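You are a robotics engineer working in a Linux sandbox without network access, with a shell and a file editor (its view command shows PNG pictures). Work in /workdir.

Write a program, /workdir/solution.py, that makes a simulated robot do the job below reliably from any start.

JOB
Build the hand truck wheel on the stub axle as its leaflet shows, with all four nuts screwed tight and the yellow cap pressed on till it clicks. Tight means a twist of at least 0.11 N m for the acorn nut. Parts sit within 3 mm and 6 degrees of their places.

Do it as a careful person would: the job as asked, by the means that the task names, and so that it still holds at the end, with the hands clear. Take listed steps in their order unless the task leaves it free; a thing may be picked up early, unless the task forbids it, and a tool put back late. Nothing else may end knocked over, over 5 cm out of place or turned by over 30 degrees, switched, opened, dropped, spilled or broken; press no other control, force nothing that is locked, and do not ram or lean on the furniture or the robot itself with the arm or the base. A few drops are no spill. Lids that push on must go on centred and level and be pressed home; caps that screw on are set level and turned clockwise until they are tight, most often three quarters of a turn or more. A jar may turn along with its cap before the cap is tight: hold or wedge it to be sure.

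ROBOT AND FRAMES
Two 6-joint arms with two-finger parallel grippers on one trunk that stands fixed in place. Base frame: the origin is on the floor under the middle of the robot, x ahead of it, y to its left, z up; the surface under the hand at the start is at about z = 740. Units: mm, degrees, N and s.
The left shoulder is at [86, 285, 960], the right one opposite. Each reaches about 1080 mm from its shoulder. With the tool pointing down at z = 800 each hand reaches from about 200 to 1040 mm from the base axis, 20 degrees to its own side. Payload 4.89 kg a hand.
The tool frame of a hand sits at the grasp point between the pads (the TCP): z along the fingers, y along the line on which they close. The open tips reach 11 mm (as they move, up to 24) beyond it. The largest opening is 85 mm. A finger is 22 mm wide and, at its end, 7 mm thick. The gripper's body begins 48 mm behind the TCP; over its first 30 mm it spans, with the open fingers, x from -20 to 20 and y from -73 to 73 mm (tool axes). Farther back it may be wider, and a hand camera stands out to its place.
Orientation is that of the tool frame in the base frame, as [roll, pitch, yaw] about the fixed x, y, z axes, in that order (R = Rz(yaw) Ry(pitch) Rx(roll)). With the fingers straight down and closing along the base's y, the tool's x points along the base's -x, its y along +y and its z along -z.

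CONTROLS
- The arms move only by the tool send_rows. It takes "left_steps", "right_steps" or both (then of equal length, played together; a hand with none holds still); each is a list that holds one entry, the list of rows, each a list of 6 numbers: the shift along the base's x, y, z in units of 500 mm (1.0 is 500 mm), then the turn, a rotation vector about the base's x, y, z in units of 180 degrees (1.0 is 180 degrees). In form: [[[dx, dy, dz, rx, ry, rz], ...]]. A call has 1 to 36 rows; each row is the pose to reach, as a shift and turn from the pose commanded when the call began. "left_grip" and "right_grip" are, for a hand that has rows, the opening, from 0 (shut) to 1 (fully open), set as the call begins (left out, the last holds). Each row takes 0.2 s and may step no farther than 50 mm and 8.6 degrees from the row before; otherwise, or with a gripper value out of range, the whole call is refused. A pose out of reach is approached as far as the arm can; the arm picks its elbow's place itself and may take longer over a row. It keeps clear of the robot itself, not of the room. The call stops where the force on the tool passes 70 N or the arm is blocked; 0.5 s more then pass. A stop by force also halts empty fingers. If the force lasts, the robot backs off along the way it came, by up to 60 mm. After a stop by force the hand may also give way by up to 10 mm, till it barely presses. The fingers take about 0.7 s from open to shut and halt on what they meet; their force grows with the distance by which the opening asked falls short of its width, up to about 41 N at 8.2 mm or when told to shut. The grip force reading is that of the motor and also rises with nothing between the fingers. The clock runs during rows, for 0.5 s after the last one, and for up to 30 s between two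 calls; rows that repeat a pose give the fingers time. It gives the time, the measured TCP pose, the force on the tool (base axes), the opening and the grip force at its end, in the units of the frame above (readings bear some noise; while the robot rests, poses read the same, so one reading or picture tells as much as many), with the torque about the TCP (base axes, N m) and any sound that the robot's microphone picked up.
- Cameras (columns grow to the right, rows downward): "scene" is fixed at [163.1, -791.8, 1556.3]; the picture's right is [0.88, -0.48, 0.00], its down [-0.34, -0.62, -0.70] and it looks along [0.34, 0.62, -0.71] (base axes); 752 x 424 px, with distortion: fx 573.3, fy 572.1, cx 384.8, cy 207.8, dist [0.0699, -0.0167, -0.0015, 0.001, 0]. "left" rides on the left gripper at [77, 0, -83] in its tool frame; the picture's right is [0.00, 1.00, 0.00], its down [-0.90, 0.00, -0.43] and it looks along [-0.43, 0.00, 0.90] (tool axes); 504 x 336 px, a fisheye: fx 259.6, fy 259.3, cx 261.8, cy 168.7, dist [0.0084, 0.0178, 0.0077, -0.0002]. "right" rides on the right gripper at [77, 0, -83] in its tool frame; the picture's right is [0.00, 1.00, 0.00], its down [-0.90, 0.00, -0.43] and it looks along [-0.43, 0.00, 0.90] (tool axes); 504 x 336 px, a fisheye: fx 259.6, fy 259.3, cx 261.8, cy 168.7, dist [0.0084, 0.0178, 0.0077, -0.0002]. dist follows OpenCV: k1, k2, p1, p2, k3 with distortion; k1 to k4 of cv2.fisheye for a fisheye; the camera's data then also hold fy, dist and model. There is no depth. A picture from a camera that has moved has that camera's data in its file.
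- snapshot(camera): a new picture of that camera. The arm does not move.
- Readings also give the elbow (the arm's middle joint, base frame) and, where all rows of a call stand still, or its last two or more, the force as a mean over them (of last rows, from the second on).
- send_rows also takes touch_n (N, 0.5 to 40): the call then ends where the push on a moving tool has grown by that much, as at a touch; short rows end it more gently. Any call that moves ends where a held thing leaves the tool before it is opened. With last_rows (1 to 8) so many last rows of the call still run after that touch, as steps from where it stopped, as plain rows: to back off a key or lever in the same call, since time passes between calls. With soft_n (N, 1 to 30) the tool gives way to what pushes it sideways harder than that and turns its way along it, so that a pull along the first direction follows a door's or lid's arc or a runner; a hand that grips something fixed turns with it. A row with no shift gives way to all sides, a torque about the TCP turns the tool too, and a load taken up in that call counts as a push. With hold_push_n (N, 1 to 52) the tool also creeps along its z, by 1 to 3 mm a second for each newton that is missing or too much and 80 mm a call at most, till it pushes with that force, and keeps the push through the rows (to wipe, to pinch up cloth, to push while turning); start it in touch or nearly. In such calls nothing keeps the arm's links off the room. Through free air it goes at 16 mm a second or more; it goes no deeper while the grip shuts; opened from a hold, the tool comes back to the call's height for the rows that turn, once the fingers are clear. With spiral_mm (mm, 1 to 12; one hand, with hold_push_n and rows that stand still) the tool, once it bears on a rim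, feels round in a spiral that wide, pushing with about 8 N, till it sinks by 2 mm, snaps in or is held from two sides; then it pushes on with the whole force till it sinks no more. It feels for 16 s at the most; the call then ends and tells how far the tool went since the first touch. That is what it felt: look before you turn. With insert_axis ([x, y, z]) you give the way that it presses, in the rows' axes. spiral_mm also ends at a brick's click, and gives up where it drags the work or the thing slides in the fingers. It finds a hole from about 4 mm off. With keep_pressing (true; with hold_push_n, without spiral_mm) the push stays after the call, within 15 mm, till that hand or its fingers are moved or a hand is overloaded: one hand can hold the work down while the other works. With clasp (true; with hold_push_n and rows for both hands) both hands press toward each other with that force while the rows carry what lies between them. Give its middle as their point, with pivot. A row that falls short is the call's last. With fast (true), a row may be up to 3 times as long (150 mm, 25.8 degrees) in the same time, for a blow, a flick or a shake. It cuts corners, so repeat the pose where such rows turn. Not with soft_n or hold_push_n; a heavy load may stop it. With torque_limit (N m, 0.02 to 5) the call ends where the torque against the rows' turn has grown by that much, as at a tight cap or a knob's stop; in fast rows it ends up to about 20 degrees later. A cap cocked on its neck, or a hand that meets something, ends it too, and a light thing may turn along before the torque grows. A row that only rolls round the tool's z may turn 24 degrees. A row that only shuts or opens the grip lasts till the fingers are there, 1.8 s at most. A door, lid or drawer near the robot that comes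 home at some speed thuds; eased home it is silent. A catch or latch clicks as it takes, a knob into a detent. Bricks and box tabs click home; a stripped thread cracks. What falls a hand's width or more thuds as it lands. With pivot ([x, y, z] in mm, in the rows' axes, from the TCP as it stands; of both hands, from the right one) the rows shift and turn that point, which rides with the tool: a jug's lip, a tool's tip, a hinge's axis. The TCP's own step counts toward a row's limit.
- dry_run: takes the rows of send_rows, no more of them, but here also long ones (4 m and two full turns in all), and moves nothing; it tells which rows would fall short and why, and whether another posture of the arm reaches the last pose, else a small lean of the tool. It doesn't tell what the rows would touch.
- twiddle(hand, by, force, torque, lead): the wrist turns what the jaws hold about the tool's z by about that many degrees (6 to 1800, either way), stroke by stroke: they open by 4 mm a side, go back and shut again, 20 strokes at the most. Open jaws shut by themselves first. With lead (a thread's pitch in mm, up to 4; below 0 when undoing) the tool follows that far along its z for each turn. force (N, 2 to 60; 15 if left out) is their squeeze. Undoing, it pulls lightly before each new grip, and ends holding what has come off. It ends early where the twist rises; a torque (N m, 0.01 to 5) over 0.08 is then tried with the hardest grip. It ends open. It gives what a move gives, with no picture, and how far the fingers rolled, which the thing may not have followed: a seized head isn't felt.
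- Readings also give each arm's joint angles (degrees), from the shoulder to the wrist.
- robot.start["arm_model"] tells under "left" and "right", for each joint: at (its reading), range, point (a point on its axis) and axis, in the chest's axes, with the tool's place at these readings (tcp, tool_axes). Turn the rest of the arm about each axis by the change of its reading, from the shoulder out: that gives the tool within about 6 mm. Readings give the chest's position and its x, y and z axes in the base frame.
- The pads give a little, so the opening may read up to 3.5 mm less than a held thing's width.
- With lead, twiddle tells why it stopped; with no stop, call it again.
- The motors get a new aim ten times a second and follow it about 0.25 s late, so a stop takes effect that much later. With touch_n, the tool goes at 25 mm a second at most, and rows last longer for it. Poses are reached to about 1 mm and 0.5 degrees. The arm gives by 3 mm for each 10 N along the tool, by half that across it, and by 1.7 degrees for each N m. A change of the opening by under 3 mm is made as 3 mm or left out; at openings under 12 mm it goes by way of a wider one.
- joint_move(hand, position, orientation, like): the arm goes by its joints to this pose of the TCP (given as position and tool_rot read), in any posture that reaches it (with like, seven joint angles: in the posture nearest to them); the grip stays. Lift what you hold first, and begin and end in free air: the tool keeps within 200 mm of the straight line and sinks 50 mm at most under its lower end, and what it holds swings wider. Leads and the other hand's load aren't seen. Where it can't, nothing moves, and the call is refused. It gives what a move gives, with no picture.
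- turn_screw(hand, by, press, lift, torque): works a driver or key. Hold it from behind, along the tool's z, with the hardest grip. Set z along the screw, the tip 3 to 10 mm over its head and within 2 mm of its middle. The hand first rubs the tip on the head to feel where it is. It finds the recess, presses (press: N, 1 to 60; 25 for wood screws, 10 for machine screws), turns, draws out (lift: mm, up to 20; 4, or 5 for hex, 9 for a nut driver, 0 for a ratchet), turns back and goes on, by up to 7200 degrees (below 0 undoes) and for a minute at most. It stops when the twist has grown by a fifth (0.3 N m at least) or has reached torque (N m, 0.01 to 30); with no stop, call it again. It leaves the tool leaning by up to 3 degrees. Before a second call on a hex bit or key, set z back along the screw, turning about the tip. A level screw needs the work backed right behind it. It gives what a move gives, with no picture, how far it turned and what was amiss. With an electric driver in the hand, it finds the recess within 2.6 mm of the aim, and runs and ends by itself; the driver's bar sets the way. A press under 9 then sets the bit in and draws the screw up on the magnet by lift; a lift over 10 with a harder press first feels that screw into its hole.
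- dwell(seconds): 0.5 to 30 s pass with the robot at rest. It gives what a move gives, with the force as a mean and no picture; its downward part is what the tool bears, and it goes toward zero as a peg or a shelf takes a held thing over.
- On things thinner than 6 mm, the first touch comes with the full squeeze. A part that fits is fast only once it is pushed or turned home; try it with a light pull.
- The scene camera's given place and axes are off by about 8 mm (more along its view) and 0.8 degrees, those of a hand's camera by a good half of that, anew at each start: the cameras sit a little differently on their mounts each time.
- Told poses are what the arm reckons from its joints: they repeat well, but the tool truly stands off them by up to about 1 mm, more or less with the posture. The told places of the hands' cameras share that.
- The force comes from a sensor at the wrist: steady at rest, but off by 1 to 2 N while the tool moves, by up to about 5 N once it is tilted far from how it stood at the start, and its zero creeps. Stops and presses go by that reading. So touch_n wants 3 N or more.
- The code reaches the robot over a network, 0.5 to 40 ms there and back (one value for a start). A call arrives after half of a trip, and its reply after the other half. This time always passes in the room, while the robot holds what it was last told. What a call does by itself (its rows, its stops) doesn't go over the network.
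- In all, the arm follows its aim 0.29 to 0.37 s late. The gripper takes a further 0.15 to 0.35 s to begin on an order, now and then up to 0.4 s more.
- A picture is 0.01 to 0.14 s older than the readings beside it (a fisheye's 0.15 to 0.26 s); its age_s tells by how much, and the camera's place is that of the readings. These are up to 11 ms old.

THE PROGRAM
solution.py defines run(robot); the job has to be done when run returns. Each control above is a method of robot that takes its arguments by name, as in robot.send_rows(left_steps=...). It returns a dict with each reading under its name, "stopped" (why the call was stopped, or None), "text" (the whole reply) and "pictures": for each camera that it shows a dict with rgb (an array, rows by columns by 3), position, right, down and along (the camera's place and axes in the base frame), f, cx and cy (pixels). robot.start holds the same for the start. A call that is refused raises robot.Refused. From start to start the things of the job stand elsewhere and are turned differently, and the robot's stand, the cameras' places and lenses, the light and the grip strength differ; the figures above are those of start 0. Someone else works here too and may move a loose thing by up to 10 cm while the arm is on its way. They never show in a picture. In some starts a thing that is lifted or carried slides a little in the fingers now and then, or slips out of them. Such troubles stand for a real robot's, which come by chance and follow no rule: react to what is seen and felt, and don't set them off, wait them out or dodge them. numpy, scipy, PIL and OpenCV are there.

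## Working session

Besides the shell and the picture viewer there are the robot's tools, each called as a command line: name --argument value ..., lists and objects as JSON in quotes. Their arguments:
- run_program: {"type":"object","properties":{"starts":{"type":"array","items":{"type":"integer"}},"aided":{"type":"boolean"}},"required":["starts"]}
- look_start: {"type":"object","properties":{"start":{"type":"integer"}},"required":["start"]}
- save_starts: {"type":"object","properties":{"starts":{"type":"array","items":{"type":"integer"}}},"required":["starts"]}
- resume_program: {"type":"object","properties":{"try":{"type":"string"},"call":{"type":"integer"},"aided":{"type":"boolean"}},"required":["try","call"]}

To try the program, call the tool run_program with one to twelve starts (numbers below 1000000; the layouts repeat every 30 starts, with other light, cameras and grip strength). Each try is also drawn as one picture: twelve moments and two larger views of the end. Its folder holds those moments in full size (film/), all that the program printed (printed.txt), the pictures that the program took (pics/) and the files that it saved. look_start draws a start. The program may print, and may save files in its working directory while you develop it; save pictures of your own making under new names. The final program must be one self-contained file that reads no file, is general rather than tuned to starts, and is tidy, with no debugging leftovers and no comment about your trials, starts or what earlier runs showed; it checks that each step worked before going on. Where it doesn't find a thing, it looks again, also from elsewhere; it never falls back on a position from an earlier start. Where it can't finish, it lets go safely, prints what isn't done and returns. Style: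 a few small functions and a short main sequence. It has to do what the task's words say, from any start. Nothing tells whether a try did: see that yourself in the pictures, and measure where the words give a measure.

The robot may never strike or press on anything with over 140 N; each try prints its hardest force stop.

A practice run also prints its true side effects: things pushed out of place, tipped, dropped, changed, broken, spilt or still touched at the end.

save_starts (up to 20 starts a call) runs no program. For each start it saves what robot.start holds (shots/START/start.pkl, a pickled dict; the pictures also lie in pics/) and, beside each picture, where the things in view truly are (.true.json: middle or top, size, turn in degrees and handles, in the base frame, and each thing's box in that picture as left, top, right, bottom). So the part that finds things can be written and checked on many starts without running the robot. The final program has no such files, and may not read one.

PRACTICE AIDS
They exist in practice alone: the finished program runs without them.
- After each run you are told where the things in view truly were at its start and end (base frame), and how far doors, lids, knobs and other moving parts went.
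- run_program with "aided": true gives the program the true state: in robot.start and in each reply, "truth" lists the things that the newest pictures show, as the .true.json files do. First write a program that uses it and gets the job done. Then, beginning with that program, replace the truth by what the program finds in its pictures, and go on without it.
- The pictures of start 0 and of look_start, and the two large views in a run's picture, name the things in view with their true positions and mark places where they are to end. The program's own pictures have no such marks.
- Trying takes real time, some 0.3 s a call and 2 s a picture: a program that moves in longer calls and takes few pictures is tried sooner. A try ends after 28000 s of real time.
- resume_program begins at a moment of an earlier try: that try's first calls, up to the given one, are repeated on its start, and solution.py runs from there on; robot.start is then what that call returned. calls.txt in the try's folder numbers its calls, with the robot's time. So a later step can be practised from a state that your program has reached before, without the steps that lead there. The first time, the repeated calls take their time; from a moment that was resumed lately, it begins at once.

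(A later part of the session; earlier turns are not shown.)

run_program --starts '[81,82,83,84,85,86,87,88,89,90]' --aided true

```text
start 81: the program ran to its end; ended at 1987 s after 1447 calls; force stops 0; side effects: none; picture: runs/027_start81/film.png
truly, at the start (base frame, mm): axle collar middle [573.0, -167.0, 748.0], turned -80.0 degrees; axle washer middle [830.0, -178.0, 755.0], turned -90.0 degrees; ball bearing middle [556.0, -112.0, 745.0], turned -70.0 degrees; wheel hub middle [497.0, 16.0, 766.0], turned -136.0 degrees; spacer sleeve middle [766.0, -28.0, 752.0], turned 136.0 degrees; ball bearing middle [686.0, -523.0, 745.0], turned 135.0 degrees; foam tire middle [651.0, 254.0, 766.0], turned 22.0 degrees; rim plate middle [626.0, -330.0, 746.0], turned 63.0 degrees; axle washer middle [827.0, -243.0, 755.0], turned -91.0 degrees; acorn nut middle [810.0, 268.0, 747.0], turned -177.0 degrees; acorn nut middle [463.0, 354.0, 747.0], turned 135.0 degrees; acorn nut middle [669.0, 95.0, 747.0], turned 177.0 degrees; acorn nut middle [837.0, 195.0, 747.0], turned -30.0 degrees; axle cap middle [811.0, -426.0, 751.0], turned 121.0 degrees
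truly, at the end (base frame, mm): wheel hub middle [666.0, 0.0, 799.0], turned 113.0 degrees; ball bearing middle [665.0, 0.0, 813.0], turned 173.0 degrees; foam tire middle [665.0, 1.0, 795.0], turned -48.0 degrees; rim plate middle [666.0, 0.0, 813.0], turned 23.0 degrees; axle washer middle [635.0, -22.0, 815.0], turned -166.0 degrees; acorn nut middle [810.0, 268.0, 747.0], turned -177.0 degrees; acorn nut middle [479.0, -74.0, 752.0], turned 123.0 degrees; acorn nut middle [504.0, 125.0, 747.0], turned 180.0 degrees; acorn nut middle [479.0, 300.0, 752.0], turned -30.0 degrees; axle cap middle [679.0, -225.0, 751.0], turned -54.0 degrees; wheel leaflet middle [1003.0, 28.0, 873.0], turned -89.0 degrees
sleeve: r189 a-10 z12 t180; r44 a-11 z79 t180
bearing: r30 a-86 z80 t28 @335 [fingers missed]; r94 a-83 z5 t180
nut: r95 a113 z8 t90 r259 a48 z7 t90 @592 [is no]; r95 a113 z8 t90 r31 a83 z80 t138 @725 [fingers missed]; r100 a120 z7 t98 r121 a57 z7 t90 @828 [no nut found]; r131 a-176 z12 t0 r209 a107 z7 t90 @999 [fingers missed]
nut: r15 a110 z91 t1 r209 a107 z7 t90; r15 a110 z91 t1 r35 a67 z77 t90 @1164 [fingers missed]; r199 a-158 z12 t0 r131 a96 z8 t90; r199 a-158 z12 t0 r31 a115 z77 t97
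washer: r119 a-60 z1 t180 @1503 [fingers missed]; r40 a-73 z76 t161 @1584 [fingers missed,fingers missed,fingers missed,fingers missed,no washer found,fingers missed,fingers missed,fingers missed,fingers missed,fingers met] FAIL
cap: r137 a-71 z11 t0; r224 a-79 z11 t179

start 82: the program ran to its end; ended at 1885 s after 1388 calls; force stops 0; side effects: none; picture: runs/027_start82/film.png
truly, at the start (base frame, mm): axle collar middle [856.0, -375.0, 748.0], turned 63.0 degrees; axle washer middle [830.0, -178.0, 755.0], turned -90.0 degrees; ball bearing middle [847.0, 3.0, 745.0], turned 83.0 degrees; wheel hub middle [635.0, -168.0, 766.0], turned -26.0 degrees; spacer sleeve middle [711.0, -303.0, 752.0], turned 105.0 degrees; ball bearing middle [693.0, -399.0, 745.0], turned 48.0 degrees; foam tire middle [481.0, 238.0, 766.0], turned 41.0 degrees; rim plate middle [437.0, -310.0, 746.0], turned -174.0 degrees; axle washer middle [830.0, -242.0, 755.0], turned -90.0 degrees; acorn nut middle [700.0, 293.0, 747.0], turned 28.0 degrees; acorn nut middle [877.0, 325.0, 747.0], turned 72.0 degrees; acorn nut middle [812.0, 280.0, 747.0], turned 5.0 degrees; acorn nut middle [732.0, 423.0, 747.0], turned 66.0 degrees; axle cap middle [776.0, -60.0, 751.0], turned 110.0 degrees
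truly, at the end (base frame, mm): wheel hub middle [665.0, 1.0, 799.0], turned 9.0 degrees; ball bearing middle [665.0, 0.0, 813.0], turned -103.0 degrees; foam tire middle [665.0, 0.0, 795.0], turned 50.0 degrees; rim plate middle [665.0, 0.0, 813.0], turned -172.0 degrees; axle washer middle [555.0, -175.0, 741.0], turned -82.0 degrees; acorn nut middle [605.0, 200.0, 752.0], turned 29.0 degrees; acorn nut middle [877.0, 325.0, 747.0], turned 72.0 degrees; acorn nut middle [812.0, 280.0, 747.0], turned 5.0 degrees; acorn nut middle [650.0, 92.0, 747.0], turned -110.0 degrees; axle cap middle [706.0, -301.0, 751.0], turned -97.0 degrees; wheel leaflet middle [998.0, -1.0, 873.0], turned -90.0 degrees
sleeve: r98 a-79 z11 t90; r83 a-100 z12 t0
bearing: r91 a-86 z5 t0; r92 a-86 z5 t0
nut: r123 a103 z12 t0; r93 a99 z7 t98 @787 [no nut found,is no,is no,is no,is no,fingers missed,fingers missed,no nut found,is no,is no] FAIL
nut: r125 a98 z7 t98; r54 a130 z89 t0 @1305 [fingers missed]; r138 a110 z12 t0; r112 a106 z12 t0
washer: r29 a-53 z84 t15; r35 a-46 z76 t21 @1550 [fingers missed,fingers missed]; r27 a-102 z78 t29 @1660 [fingers missed]
cap: r172 a-69 z11 t0; r281 a-83 z11 t179 @1789 [no cap found]

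start 83: the program ran to its end; ended at 1959 s after 1453 calls; force stops 0; side effects: none; picture: runs/027_start83/film.png
truly, at the start (base frame, mm): axle collar middle [410.0, -101.0, 748.0], turned 0.0 degrees; axle washer middle [730.0, -228.0, 755.0], turned -90.0 degrees; ball bearing middle [627.0, -181.0, 745.0], turned -15.0 degrees; wheel hub middle [472.0, -226.0, 766.0], turned 5.0 degrees; spacer sleeve middle [685.0, -22.0, 752.0], turned -171.0 degrees; ball bearing middle [777.0, -441.0, 745.0], turned 174.0 degrees; foam tire middle [576.0, 199.0, 766.0], turned -175.0 degrees; rim plate middle [589.0, -432.0, 746.0], turned -115.0 degrees; axle washer middle [730.0, -292.0, 755.0], turned -90.0 degrees; acorn nut middle [601.0, 338.0, 747.0], turned 50.0 degrees; acorn nut middle [895.0, 245.0, 747.0], turned -68.0 degrees; acorn nut middle [281.0, 179.0, 747.0], turned 175.0 degrees; acorn nut middle [721.0, 282.0, 747.0], turned 97.0 degrees; axle cap middle [579.0, -264.0, 751.0], turned 52.0 degrees
truly, at the end (base frame, mm): axle washer middle [600.0, -91.0, 820.0], turned -49.0 degrees; wheel hub middle [564.0, -50.0, 799.0], turned 8.0 degrees; ball bearing middle [565.0, -50.0, 813.0], turned -130.0 degrees; foam tire middle [563.0, -50.0, 795.0], turned -171.0 degrees; rim plate middle [565.0, -49.0, 813.0], turned -82.0 degrees; acorn nut middle [601.0, 338.0, 747.0], turned 50.0 degrees; acorn nut middle [895.0, 245.0, 747.0], turned -68.0 degrees; acorn nut middle [281.0, 179.0, 747.0], turned 175.0 degrees; acorn nut middle [538.0, 41.0, 747.0], turned 104.0 degrees; axle cap middle [631.0, -250.0, 751.0], turned -23.0 degrees; wheel leaflet middle [882.0, -24.0, 873.0], turned -95.0 degrees
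sleeve: r77 a12 z12 t0; r81 a20 z11 t90
bearing: r90 a-56 z11 t161 @379 [is no]; r90 a-56 z11 t161
nut: r117 a73 z12 t0; r37 a65 z79 t123 @719 [fingers missed,fingers missed,fingers missed,fingers missed,no nut found]; r119 a90 z12 t0; r180 a67 z7 t98
nut: r94 a106 z7 t90 @1210 [is no,is no,is no,is no,fingers missed,fingers missed,no nut found,is no,is no,is no] FAIL
washer: r57 a-54 z80 t4 @1541 [fingers missed,fingers missed,fingers missed,fingers missed,no washer found,fingers missed,fingers missed,washer slipped,fingers missed,fingers missed] FAIL
cap: r322 a-85 z14 t89 @1861 [no cap found]; r121 a-86 z11 t0

start 84: the program ran to its end; ended at 2066 s after 1541 calls; force stops 0; side effects: tw cap is still touched; picture: runs/027_start84/film.png
truly, at the start (base frame, mm): axle collar middle [455.0, -167.0, 748.0], turned -128.0 degrees; axle washer middle [730.0, -378.0, 755.0], turned -90.0 degrees; ball bearing middle [657.0, -527.0, 745.0], turned -111.0 degrees; wheel hub middle [523.0, -446.0, 766.0], turned -108.0 degrees; spacer sleeve middle [376.0, -285.0, 752.0], turned 166.0 degrees; ball bearing middle [704.0, -604.0, 745.0], turned -162.0 degrees; foam tire middle [572.0, 2.0, 766.0], turned -177.0 degrees; rim plate middle [473.0, -649.0, 746.0], turned 67.0 degrees; axle washer middle [721.0, -446.0, 753.0], turned -87.0 degrees; acorn nut middle [490.0, 219.0, 747.0], turned 173.0 degrees; acorn nut middle [539.0, 172.0, 747.0], turned 168.0 degrees; acorn nut middle [377.0, 166.0, 747.0], turned -33.0 degrees; acorn nut middle [738.0, 72.0, 747.0], turned -113.0 degrees; axle cap middle [678.0, -240.0, 751.0], turned 74.0 degrees; wheel leaflet middle [889.0, -200.0, 873.0], turned -90.0 degrees
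truly, at the end (base frame, mm): ball bearing middle [565.0, -200.0, 813.0], turned 169.0 degrees; wheel hub middle [565.0, -199.0, 799.0], turned -99.0 degrees; foam tire middle [564.0, -199.0, 795.0], turned 173.0 degrees; rim plate middle [565.0, -199.0, 813.0], turned 80.0 degrees; axle washer middle [504.0, -425.0, 741.0], turned 92.0 degrees; acorn nut middle [490.0, 219.0, 747.0], turned 173.0 degrees; acorn nut middle [605.0, 101.0, 752.0], turned -90.0 degrees; acorn nut middle [377.0, 166.0, 747.0], turned -33.0 degrees; acorn nut middle [738.0, 72.0, 747.0], turned -113.0 degrees; axle cap middle [618.0, -418.0, 751.0], turned 22.0 degrees; wheel leaflet middle [889.0, -200.0, 873.0], turned -90.0 degrees; filter cover middle [540.0, 710.0, 773.0], turned -90.0 degrees
sleeve: r101 a-143 z11 t90 @271 [sleeve slipped]; r101 a-111 z11 t90
bearing: r100 a-45 z5 t180 @448 [is no,is no,is no,is no]; r144 a-27 z5 t0 @562 [is no,is no,is no,is no,is no,is no]
nut: r139 a75 z7 t98; r124 a77 z12 t0; r186 a74 z7 t98; r175 a86 z8 t90
nut: r120 a98 z12 t0; r33 a92 z77 t94; r38 a90 z77 t90; r32 a72 z79 t122 @1417 [nut slipped]
washer: r82 a-57 z82 t7 @1540 [fingers missed]; r107 a-106 z1 t180 @1614 [fingers missed,fingers missed,fingers missed,fingers missed,no washer found,fingers missed]; r59 a-106 z80 t174 @1906 [washer slipped]
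cap: r31 a-86 z86 t30; r39 a-91 z85 t104

start 85: the program ran to its end; ended at 1774 s after 1303 calls; force stops 0; side effects: none; picture: runs/027_start85/film.png
truly, at the start (base frame, mm): axle collar middle [842.0, -342.0, 748.0], turned 77.0 degrees; axle washer middle [780.0, -178.0, 755.0], turned -90.0 degrees; ball bearing middle [706.0, -12.0, 745.0], turned 167.0 degrees; wheel hub middle [491.0, -181.0, 766.0], turned 120.0 degrees; spacer sleeve middle [656.0, -206.0, 752.0], turned -78.0 degrees; ball bearing middle [797.0, -457.0, 745.0], turned -119.0 degrees; foam tire middle [553.0, 208.0, 766.0], turned 105.0 degrees; rim plate middle [589.0, -446.0, 746.0], turned -167.0 degrees; axle washer middle [777.0, -237.0, 755.0], turned -89.0 degrees; acorn nut middle [609.0, 414.0, 747.0], turned -173.0 degrees; acorn nut middle [768.0, 278.0, 747.0], turned -24.0 degrees; acorn nut middle [785.0, 216.0, 747.0], turned -57.0 degrees; acorn nut middle [579.0, 465.0, 747.0], turned 104.0 degrees; axle cap middle [638.0, -270.0, 751.0], turned -100.0 degrees
truly, at the end (base frame, mm): wheel hub middle [614.0, 1.0, 799.0], turned 78.0 degrees; ball bearing middle [615.0, 0.0, 813.0], turned -42.0 degrees; foam tire middle [614.0, 0.0, 795.0], turned 94.0 degrees; rim plate middle [614.0, 0.0, 813.0], turned -102.0 degrees; axle washer middle [705.0, -199.0, 741.0], turned 53.0 degrees; acorn nut middle [530.0, 250.0, 752.0], turned 179.0 degrees; acorn nut middle [579.0, -78.0, 747.0], turned -99.0 degrees; acorn nut middle [785.0, 216.0, 747.0], turned -57.0 degrees; acorn nut middle [579.0, 465.0, 747.0], turned 104.0 degrees; axle cap middle [579.0, -225.0, 751.0], turned 102.0 degrees; wheel leaflet middle [940.0, -22.0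, 873.0], turned -92.0 degrees
sleeve: r118 a-79 z12 t0; r107 a-79 z12 t0
bearing: r38 a-74 z81 t37 @358 [fingers missed,fingers missed]; r93 a-73 z5 t0 @457 [fingers missed]
nut: r115 a-142 z12 t0; r90 a-113 z7 t90 @761 [no nut found,is no,is no,is no,is no,no nut found,is no,is no,is no,is no] FAIL
nut: r55 a80 z89 t0; r55 a81 z89 t0; r34 a57 z81 t0; r256 a87 z8 t90
washer: r135 a-97 z1 t180; r70 a-97 z81 t171; r112 a-103 z1 t0 @1485 [fingers missed,fingers missed,fingers missed]
cap: r38 a-91 z84 t89; r153 a-105 z11 t0

start 86: the program ran to its end; ended at 720 s after 546 calls; force stops 0; side effects: none; picture: runs/027_start86/film.png
truly, at the start (base frame, mm): axle collar middle [746.0, 6.0, 748.0], turned -44.0 degrees; axle washer middle [830.0, -328.0, 755.0], turned -90.0 degrees; ball bearing middle [564.0, -381.0, 745.0], turned 85.0 degrees; wheel hub middle [544.0, -209.0, 766.0], turned -161.0 degrees; spacer sleeve middle [706.0, -255.0, 752.0], turned 148.0 degrees; ball bearing middle [783.0, -480.0, 745.0], turned -105.0 degrees; foam tire middle [520.0, 78.0, 766.0], turned 165.0 degrees; rim plate middle [501.0, -511.0, 746.0], turned -24.0 degrees; axle washer middle [828.0, -397.0, 755.0], turned -85.0 degrees; acorn nut middle [892.0, 272.0, 747.0], turned -89.0 degrees; acorn nut middle [676.0, 186.0, 747.0], turned -38.0 degrees; acorn nut middle [857.0, 46.0, 747.0], turned 132.0 degrees; acorn nut middle [728.0, 187.0, 747.0], turned -79.0 degrees; axle cap middle [746.0, -578.0, 751.0], turned 97.0 degrees; wheel leaflet middle [999.0, -118.0, 873.0], turned -88.0 degrees
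truly, at the end (base frame, mm): axle collar middle [665.0, -150.0, 762.0], turned -44.0 degrees; axle washer middle [830.0, -328.0, 755.0], turned -90.0 degrees; ball bearing middle [1088.0, -667.0, 757.0], turned 135.0 degrees; wheel hub middle [665.0, -150.0, 799.0], turned -179.0 degrees; spacer sleeve middle [665.0, -150.0, 796.0], turned 21.0 degrees; foam tire middle [520.0, 78.0, 766.0], turned 165.0 degrees; rim plate middle [501.0, -511.0, 746.0], turned -24.0 degrees; acorn nut middle [892.0, 272.0, 747.0], turned -89.0 degrees; acorn nut middle [676.0, 186.0, 747.0], turned -38.0 degrees; acorn nut middle [857.0, 46.0, 747.0], turned 132.0 degrees; acorn nut middle [728.0, 187.0, 747.0], turned -79.0 degrees; wheel leaflet middle [999.0, -118.0, 873.0], turned -88.0 degrees; filter cover middle [640.0, 760.0, 773.0], turned -90.0 degrees
sleeve: r179 a-80 z11 t90; r38 a-78 z79 t0
bearing: r99 a-103 z5 t0; r521 a-53 z17 t90 @395 [is no,is no,fingers missed,fingers missed,fingers missed,no bearing found,fingers missed,fingers missed,fingers missed,fingers missed] FAIL
stuck at bearing

start 87: the program ran to its end; ended at 1930 s after 1403 calls; force stops 0; side effects: none; picture: runs/027_start87/film.png
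truly, at the start (base frame, mm): axle collar middle [801.0, -301.0, 748.0], turned -129.0 degrees; axle washer middle [730.0, -228.0, 755.0], turned -90.0 degrees; ball bearing middle [550.0, -251.0, 745.0], turned -86.0 degrees; wheel hub middle [428.0, -145.0, 766.0], turned 78.0 degrees; spacer sleeve middle [702.0, -141.0, 752.0], turned 104.0 degrees; ball bearing middle [720.0, -399.0, 745.0], turned -13.0 degrees; foam tire middle [454.0, 172.0, 766.0], turned 172.0 degrees; rim plate middle [390.0, -420.0, 746.0], turned 22.0 degrees; axle washer middle [730.0, -292.0, 755.0], turned -90.0 degrees; acorn nut middle [669.0, 459.0, 747.0], turned 62.0 degrees; acorn nut middle [507.0, 383.0, 747.0], turned -10.0 degrees; acorn nut middle [673.0, 172.0, 747.0], turned -11.0 degrees; acorn nut middle [677.0, 40.0, 747.0], turned -16.0 degrees; axle cap middle [522.0, -347.0, 751.0], turned 23.0 degrees; wheel leaflet middle [836.0, 42.0, 873.0], turned -89.0 degrees
truly, at the end (base frame, mm): wheel hub middle [565.0, -49.0, 799.0], turned 103.0 degrees; ball bearing middle [565.0, -50.0, 813.0], turned 103.0 degrees; foam tire middle [565.0, -49.0, 795.0], turned 140.0 degrees; rim plate middle [565.0, -49.0, 813.0], turned 103.0 degrees; axle washer middle [606.0, -275.0, 741.0], turned -82.0 degrees; acorn nut middle [669.0, 459.0, 747.0], turned 62.0 degrees; acorn nut middle [556.0, 152.0, 752.0], turned -121.0 degrees; acorn nut middle [673.0, 172.0, 747.0], turned -11.0 degrees; acorn nut middle [573.0, -166.0, 752.0], turned -44.0 degrees; axle cap middle [508.0, -258.0, 751.0], turned 14.0 degrees; wheel leaflet middle [836.0, 42.0, 873.0], turned -89.0 degrees
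sleeve: r64 a-20 z15 t113 @237 [is no]; r42 a-80 z78 t90
bearing: r101 a-65 z5 t0 @454 [fingers missed]; r132 a-109 z5 t180 @517 [fingers missed,fingers missed,is no]
nut: r125 a95 z12 t0 r199 a-92 z12 t0; r53 a67 z89 t0 r199 a-92 z12 t0; r53 a66 z89 t0 r199 a-92 z12 t0; r34 a64 z77 t90 r199 a-92 z12 t0 @844 [fingers missed,fingers missed,fingers missed,fingers missed]
nut: r35 a61 z77 t90 r199 a-92 z12 t0; r197 a93 z7 t90 r115 a-86 z12 t0; r121 a88 z7 t90 r115 a-86 z12 t0; r115 a98 z12 t0 r115 a-86 z12 t0
washer: r51 a-56 z83 t19; r146 a-106 z1 t0; r63 a-106 z81 t7 @1529 [fingers missed,fingers missed,fingers missed,fingers missed,fingers missed,no washer found]
cap: r35 a-96 z87 t45; r39 a-83 z86 t34

start 88: the program ran to its end; ended at 1878 s after 1488 calls; force stops 0; side effects: none; picture: runs/027_start88/film.png
truly, at the start (base frame, mm): axle collar middle [381.0, -318.0, 748.0], turned 39.0 degrees; axle washer middle [727.0, -277.0, 755.0], turned -89.0 degrees; ball bearing middle [579.0, -247.0, 745.0], turned 170.0 degrees; wheel hub middle [422.0, -198.0, 766.0], turned 20.0 degrees; spacer sleeve middle [669.0, -173.0, 752.0], turned -21.0 degrees; ball bearing middle [414.0, -394.0, 745.0], turned -74.0 degrees; foam tire middle [625.0, 128.0, 766.0], turned 96.0 degrees; rim plate middle [782.0, -498.0, 746.0], turned -127.0 degrees; axle washer middle [730.0, -342.0, 755.0], turned -90.0 degrees; acorn nut middle [317.0, 121.0, 747.0], turned -132.0 degrees; acorn nut middle [446.0, 213.0, 747.0], turned -143.0 degrees; acorn nut middle [529.0, 346.0, 747.0], turned -130.0 degrees; acorn nut middle [715.0, -135.0, 747.0], turned 63.0 degrees; axle cap middle [676.0, -241.0, 751.0], turned 16.0 degrees; wheel leaflet middle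 [877.0, -54.0, 873.0], turned -86.0 degrees
truly, at the end (base frame, mm): wheel hub middle [566.0, -100.0, 799.0], turned 2.0 degrees; ball bearing middle [565.0, -100.0, 813.0], turned -12.0 degrees; foam tire middle [565.0, -101.0, 795.0], turned 7.0 degrees; rim plate middle [566.0, -101.0, 813.0], turned -88.0 degrees; axle washer middle [555.0, -323.0, 741.0], turned -116.0 degrees; acorn nut middle [556.0, -9.0, 747.0], turned 178.0 degrees; acorn nut middle [446.0, 213.0, 747.0], turned -143.0 degrees; acorn nut middle [529.0, 346.0, 747.0], turned -130.0 degrees; acorn nut middle [630.0, -297.0, 747.0], turned 30.0 degrees; axle cap middle [480.0, -299.0, 751.0], turned 9.0 degrees; filter cover middle [540.0, 810.0, 773.0], turned -90.0 degrees
sleeve: r96 a-35 z12 t0; r80 a-35 z12 t0
bearing: r133 a-108 z17 t90 @339 [no bearing found,no bearing found,is no,fingers missed]; r39 a-103 z73 t180 @598 [fingers met,fingers met]
nut: r99 a126 z8 t90 @818 [no nut found]; r112 a143 z12 t0; r35 a102 z77 t90; r54 a114 z89 t0
nut: r35 a104 z77 t90; r91 a96 z7 t90 @1268 [no nut found,no nut found,is no,is no,is no,is no,no nut found,is no,is no,is no] FAIL
washer: r138 a-54 z1 t180; r135 a-53 z1 t180; r121 a-53 z1 t0
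cap: r108 a-114 z11 t180; r24 a-116 z93 t14

start 89: the program ran to its end; ended at 801 s after 611 calls; force stops 0; side effects: tw bearing0 is still touched; picture: runs/027_start89/film.png
truly, at the start (base frame, mm): axle collar middle [521.0, -166.0, 748.0], turned -104.0 degrees; axle washer middle [780.0, -328.0, 755.0], turned -90.0 degrees; ball bearing middle [378.0, -249.0, 745.0], turned 97.0 degrees; wheel hub middle [599.0, -324.0, 766.0], turned -63.0 degrees; spacer sleeve middle [412.0, -129.0, 752.0], turned 168.0 degrees; ball bearing middle [737.0, -498.0, 745.0], turned -146.0 degrees; foam tire middle [467.0, 51.0, 766.0], turned -9.0 degrees; rim plate middle [525.0, -535.0, 746.0], turned -83.0 degrees; axle washer middle [776.0, -397.0, 755.0], turned -95.0 degrees; acorn nut middle [858.0, 213.0, 747.0], turned 47.0 degrees; acorn nut middle [808.0, 235.0, 747.0], turned -109.0 degrees; acorn nut middle [647.0, 26.0, 747.0], turned 128.0 degrees; acorn nut middle [565.0, 253.0, 747.0], turned -121.0 degrees; axle cap middle [922.0, -376.0, 751.0], turned -162.0 degrees
truly, at the end (base frame, mm): axle washer middle [780.0, -328.0, 755.0], turned -90.0 degrees; wheel hub middle [615.0, -150.0, 799.0], turned -93.0 degrees; spacer sleeve middle [615.0, -150.0, 796.0], turned 106.0 degrees; foam tire middle [467.0, 51.0, 766.0], turned -9.0 degrees; rim plate middle [525.0, -535.0, 746.0], turned -83.0 degrees; acorn nut middle [858.0, 213.0, 747.0], turned 47.0 degrees; acorn nut middle [808.0, 235.0, 747.0], turned -109.0 degrees; acorn nut middle [654.0, 51.0, 752.0], turned -30.0 degrees; acorn nut middle [565.0, 253.0, 747.0], turned -121.0 degrees; axle cap middle [922.0, -376.0, 751.0], turned -162.0 degrees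; filter cover middle [590.0, 760.0, 773.0], turned -90.0 degrees; wheel leaflet middle [922.0, -126.0, 873.0], turned -90.0 degrees
sleeve: r31 a175 z79 t0; r34 a-179 z79 t0
bearing: r69 a-158 z9 t165; r507 a163 z-595 t0 @377 [fingers missed,fingers missed,no bearing found,is no,is no,is no,fingers missed,no bearing found,is no,is no] FAIL
stuck at bearing

start 90: the program ran to its end; ended at 1546 s after 1170 calls; force stops 0; side effects: none; picture: runs/027_start90/film.png
truly, at the start (base frame, mm): axle collar middle [702.0, -16.0, 748.0], turned 174.0 degrees; axle washer middle [730.0, -278.0, 755.0], turned -90.0 degrees; ball bearing middle [695.0, -86.0, 745.0], turned -16.0 degrees; wheel hub middle [365.0, -105.0, 766.0], turned 107.0 degrees; spacer sleeve middle [604.0, -504.0, 752.0], turned 86.0 degrees; ball bearing middle [875.0, -421.0, 745.0], turned 177.0 degrees; foam tire middle [651.0, 138.0, 766.0], turned -107.0 degrees; rim plate middle [433.0, -301.0, 746.0], turned 69.0 degrees; axle washer middle [730.0, -342.0, 755.0], turned -90.0 degrees; acorn nut middle [532.0, 345.0, 747.0], turned -119.0 degrees; acorn nut middle [647.0, 422.0, 747.0], turned -18.0 degrees; acorn nut middle [362.0, 109.0, 747.0], turned 2.0 degrees; acorn nut middle [773.0, 322.0, 747.0], turned -59.0 degrees; axle cap middle [595.0, -384.0, 751.0], turned -178.0 degrees; wheel leaflet middle [896.0, -114.0, 873.0], turned -88.0 degrees
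truly, at the end (base frame, mm): axle washer middle [630.0, -300.0, 741.0], turned 20.0 degrees; foam tire middle [565.0, -100.0, 795.0], turned -148.0 degrees; acorn nut middle [532.0, 345.0, 747.0], turned -119.0 degrees; acorn nut middle [629.0, 125.0, 752.0], turned 91.0 degrees; acorn nut middle [362.0, 109.0, 747.0], turned 2.0 degrees; acorn nut middle [773.0, 322.0, 747.0], turned -59.0 degrees; axle cap middle [504.0, -303.0, 751.0], turned 169.0 degrees; wheel leaflet middle [896.0, -114.0, 873.0], turned -88.0 degrees
sleeve: ; r182 a-91 z11 t90
bearing: r182 a-91 z11 t90; r1 a-16 z96 t15
nut: r173 a84 z7 t98; r146 a90 z8 t90; r35 a104 z77 t98 @733 [nut slipped]; r79 a63 z92 t7
nut: r169 a24 z8 t90; r53 a56 z89 t0; r34 a74 z77 t93 @1025 [nut slipped]; r173 a51 z7 t98 @1178 [nut slipped]
washer: r119 a-47 z1 t0 @1325 [fingers missed,fingers missed]; r25 a-48 z84 t14; r23 a-59 z80 t38
cap: r147 a-76 z11 t0; r39 a-76 z85 t24 @1504 [fingers met]
```

```bash
cd /workdir && cat out/exam2.txt | tail -40 && wc -l src/*.py
```

```text
   59 src/a_base.py
  156 src/b_shapes.py
  228 src/c_view.py
  198 src/d_table.py
  211 src/e_arm.py
  340 src/f_cell.py
  209 src/g_job.py
 1401 total
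```

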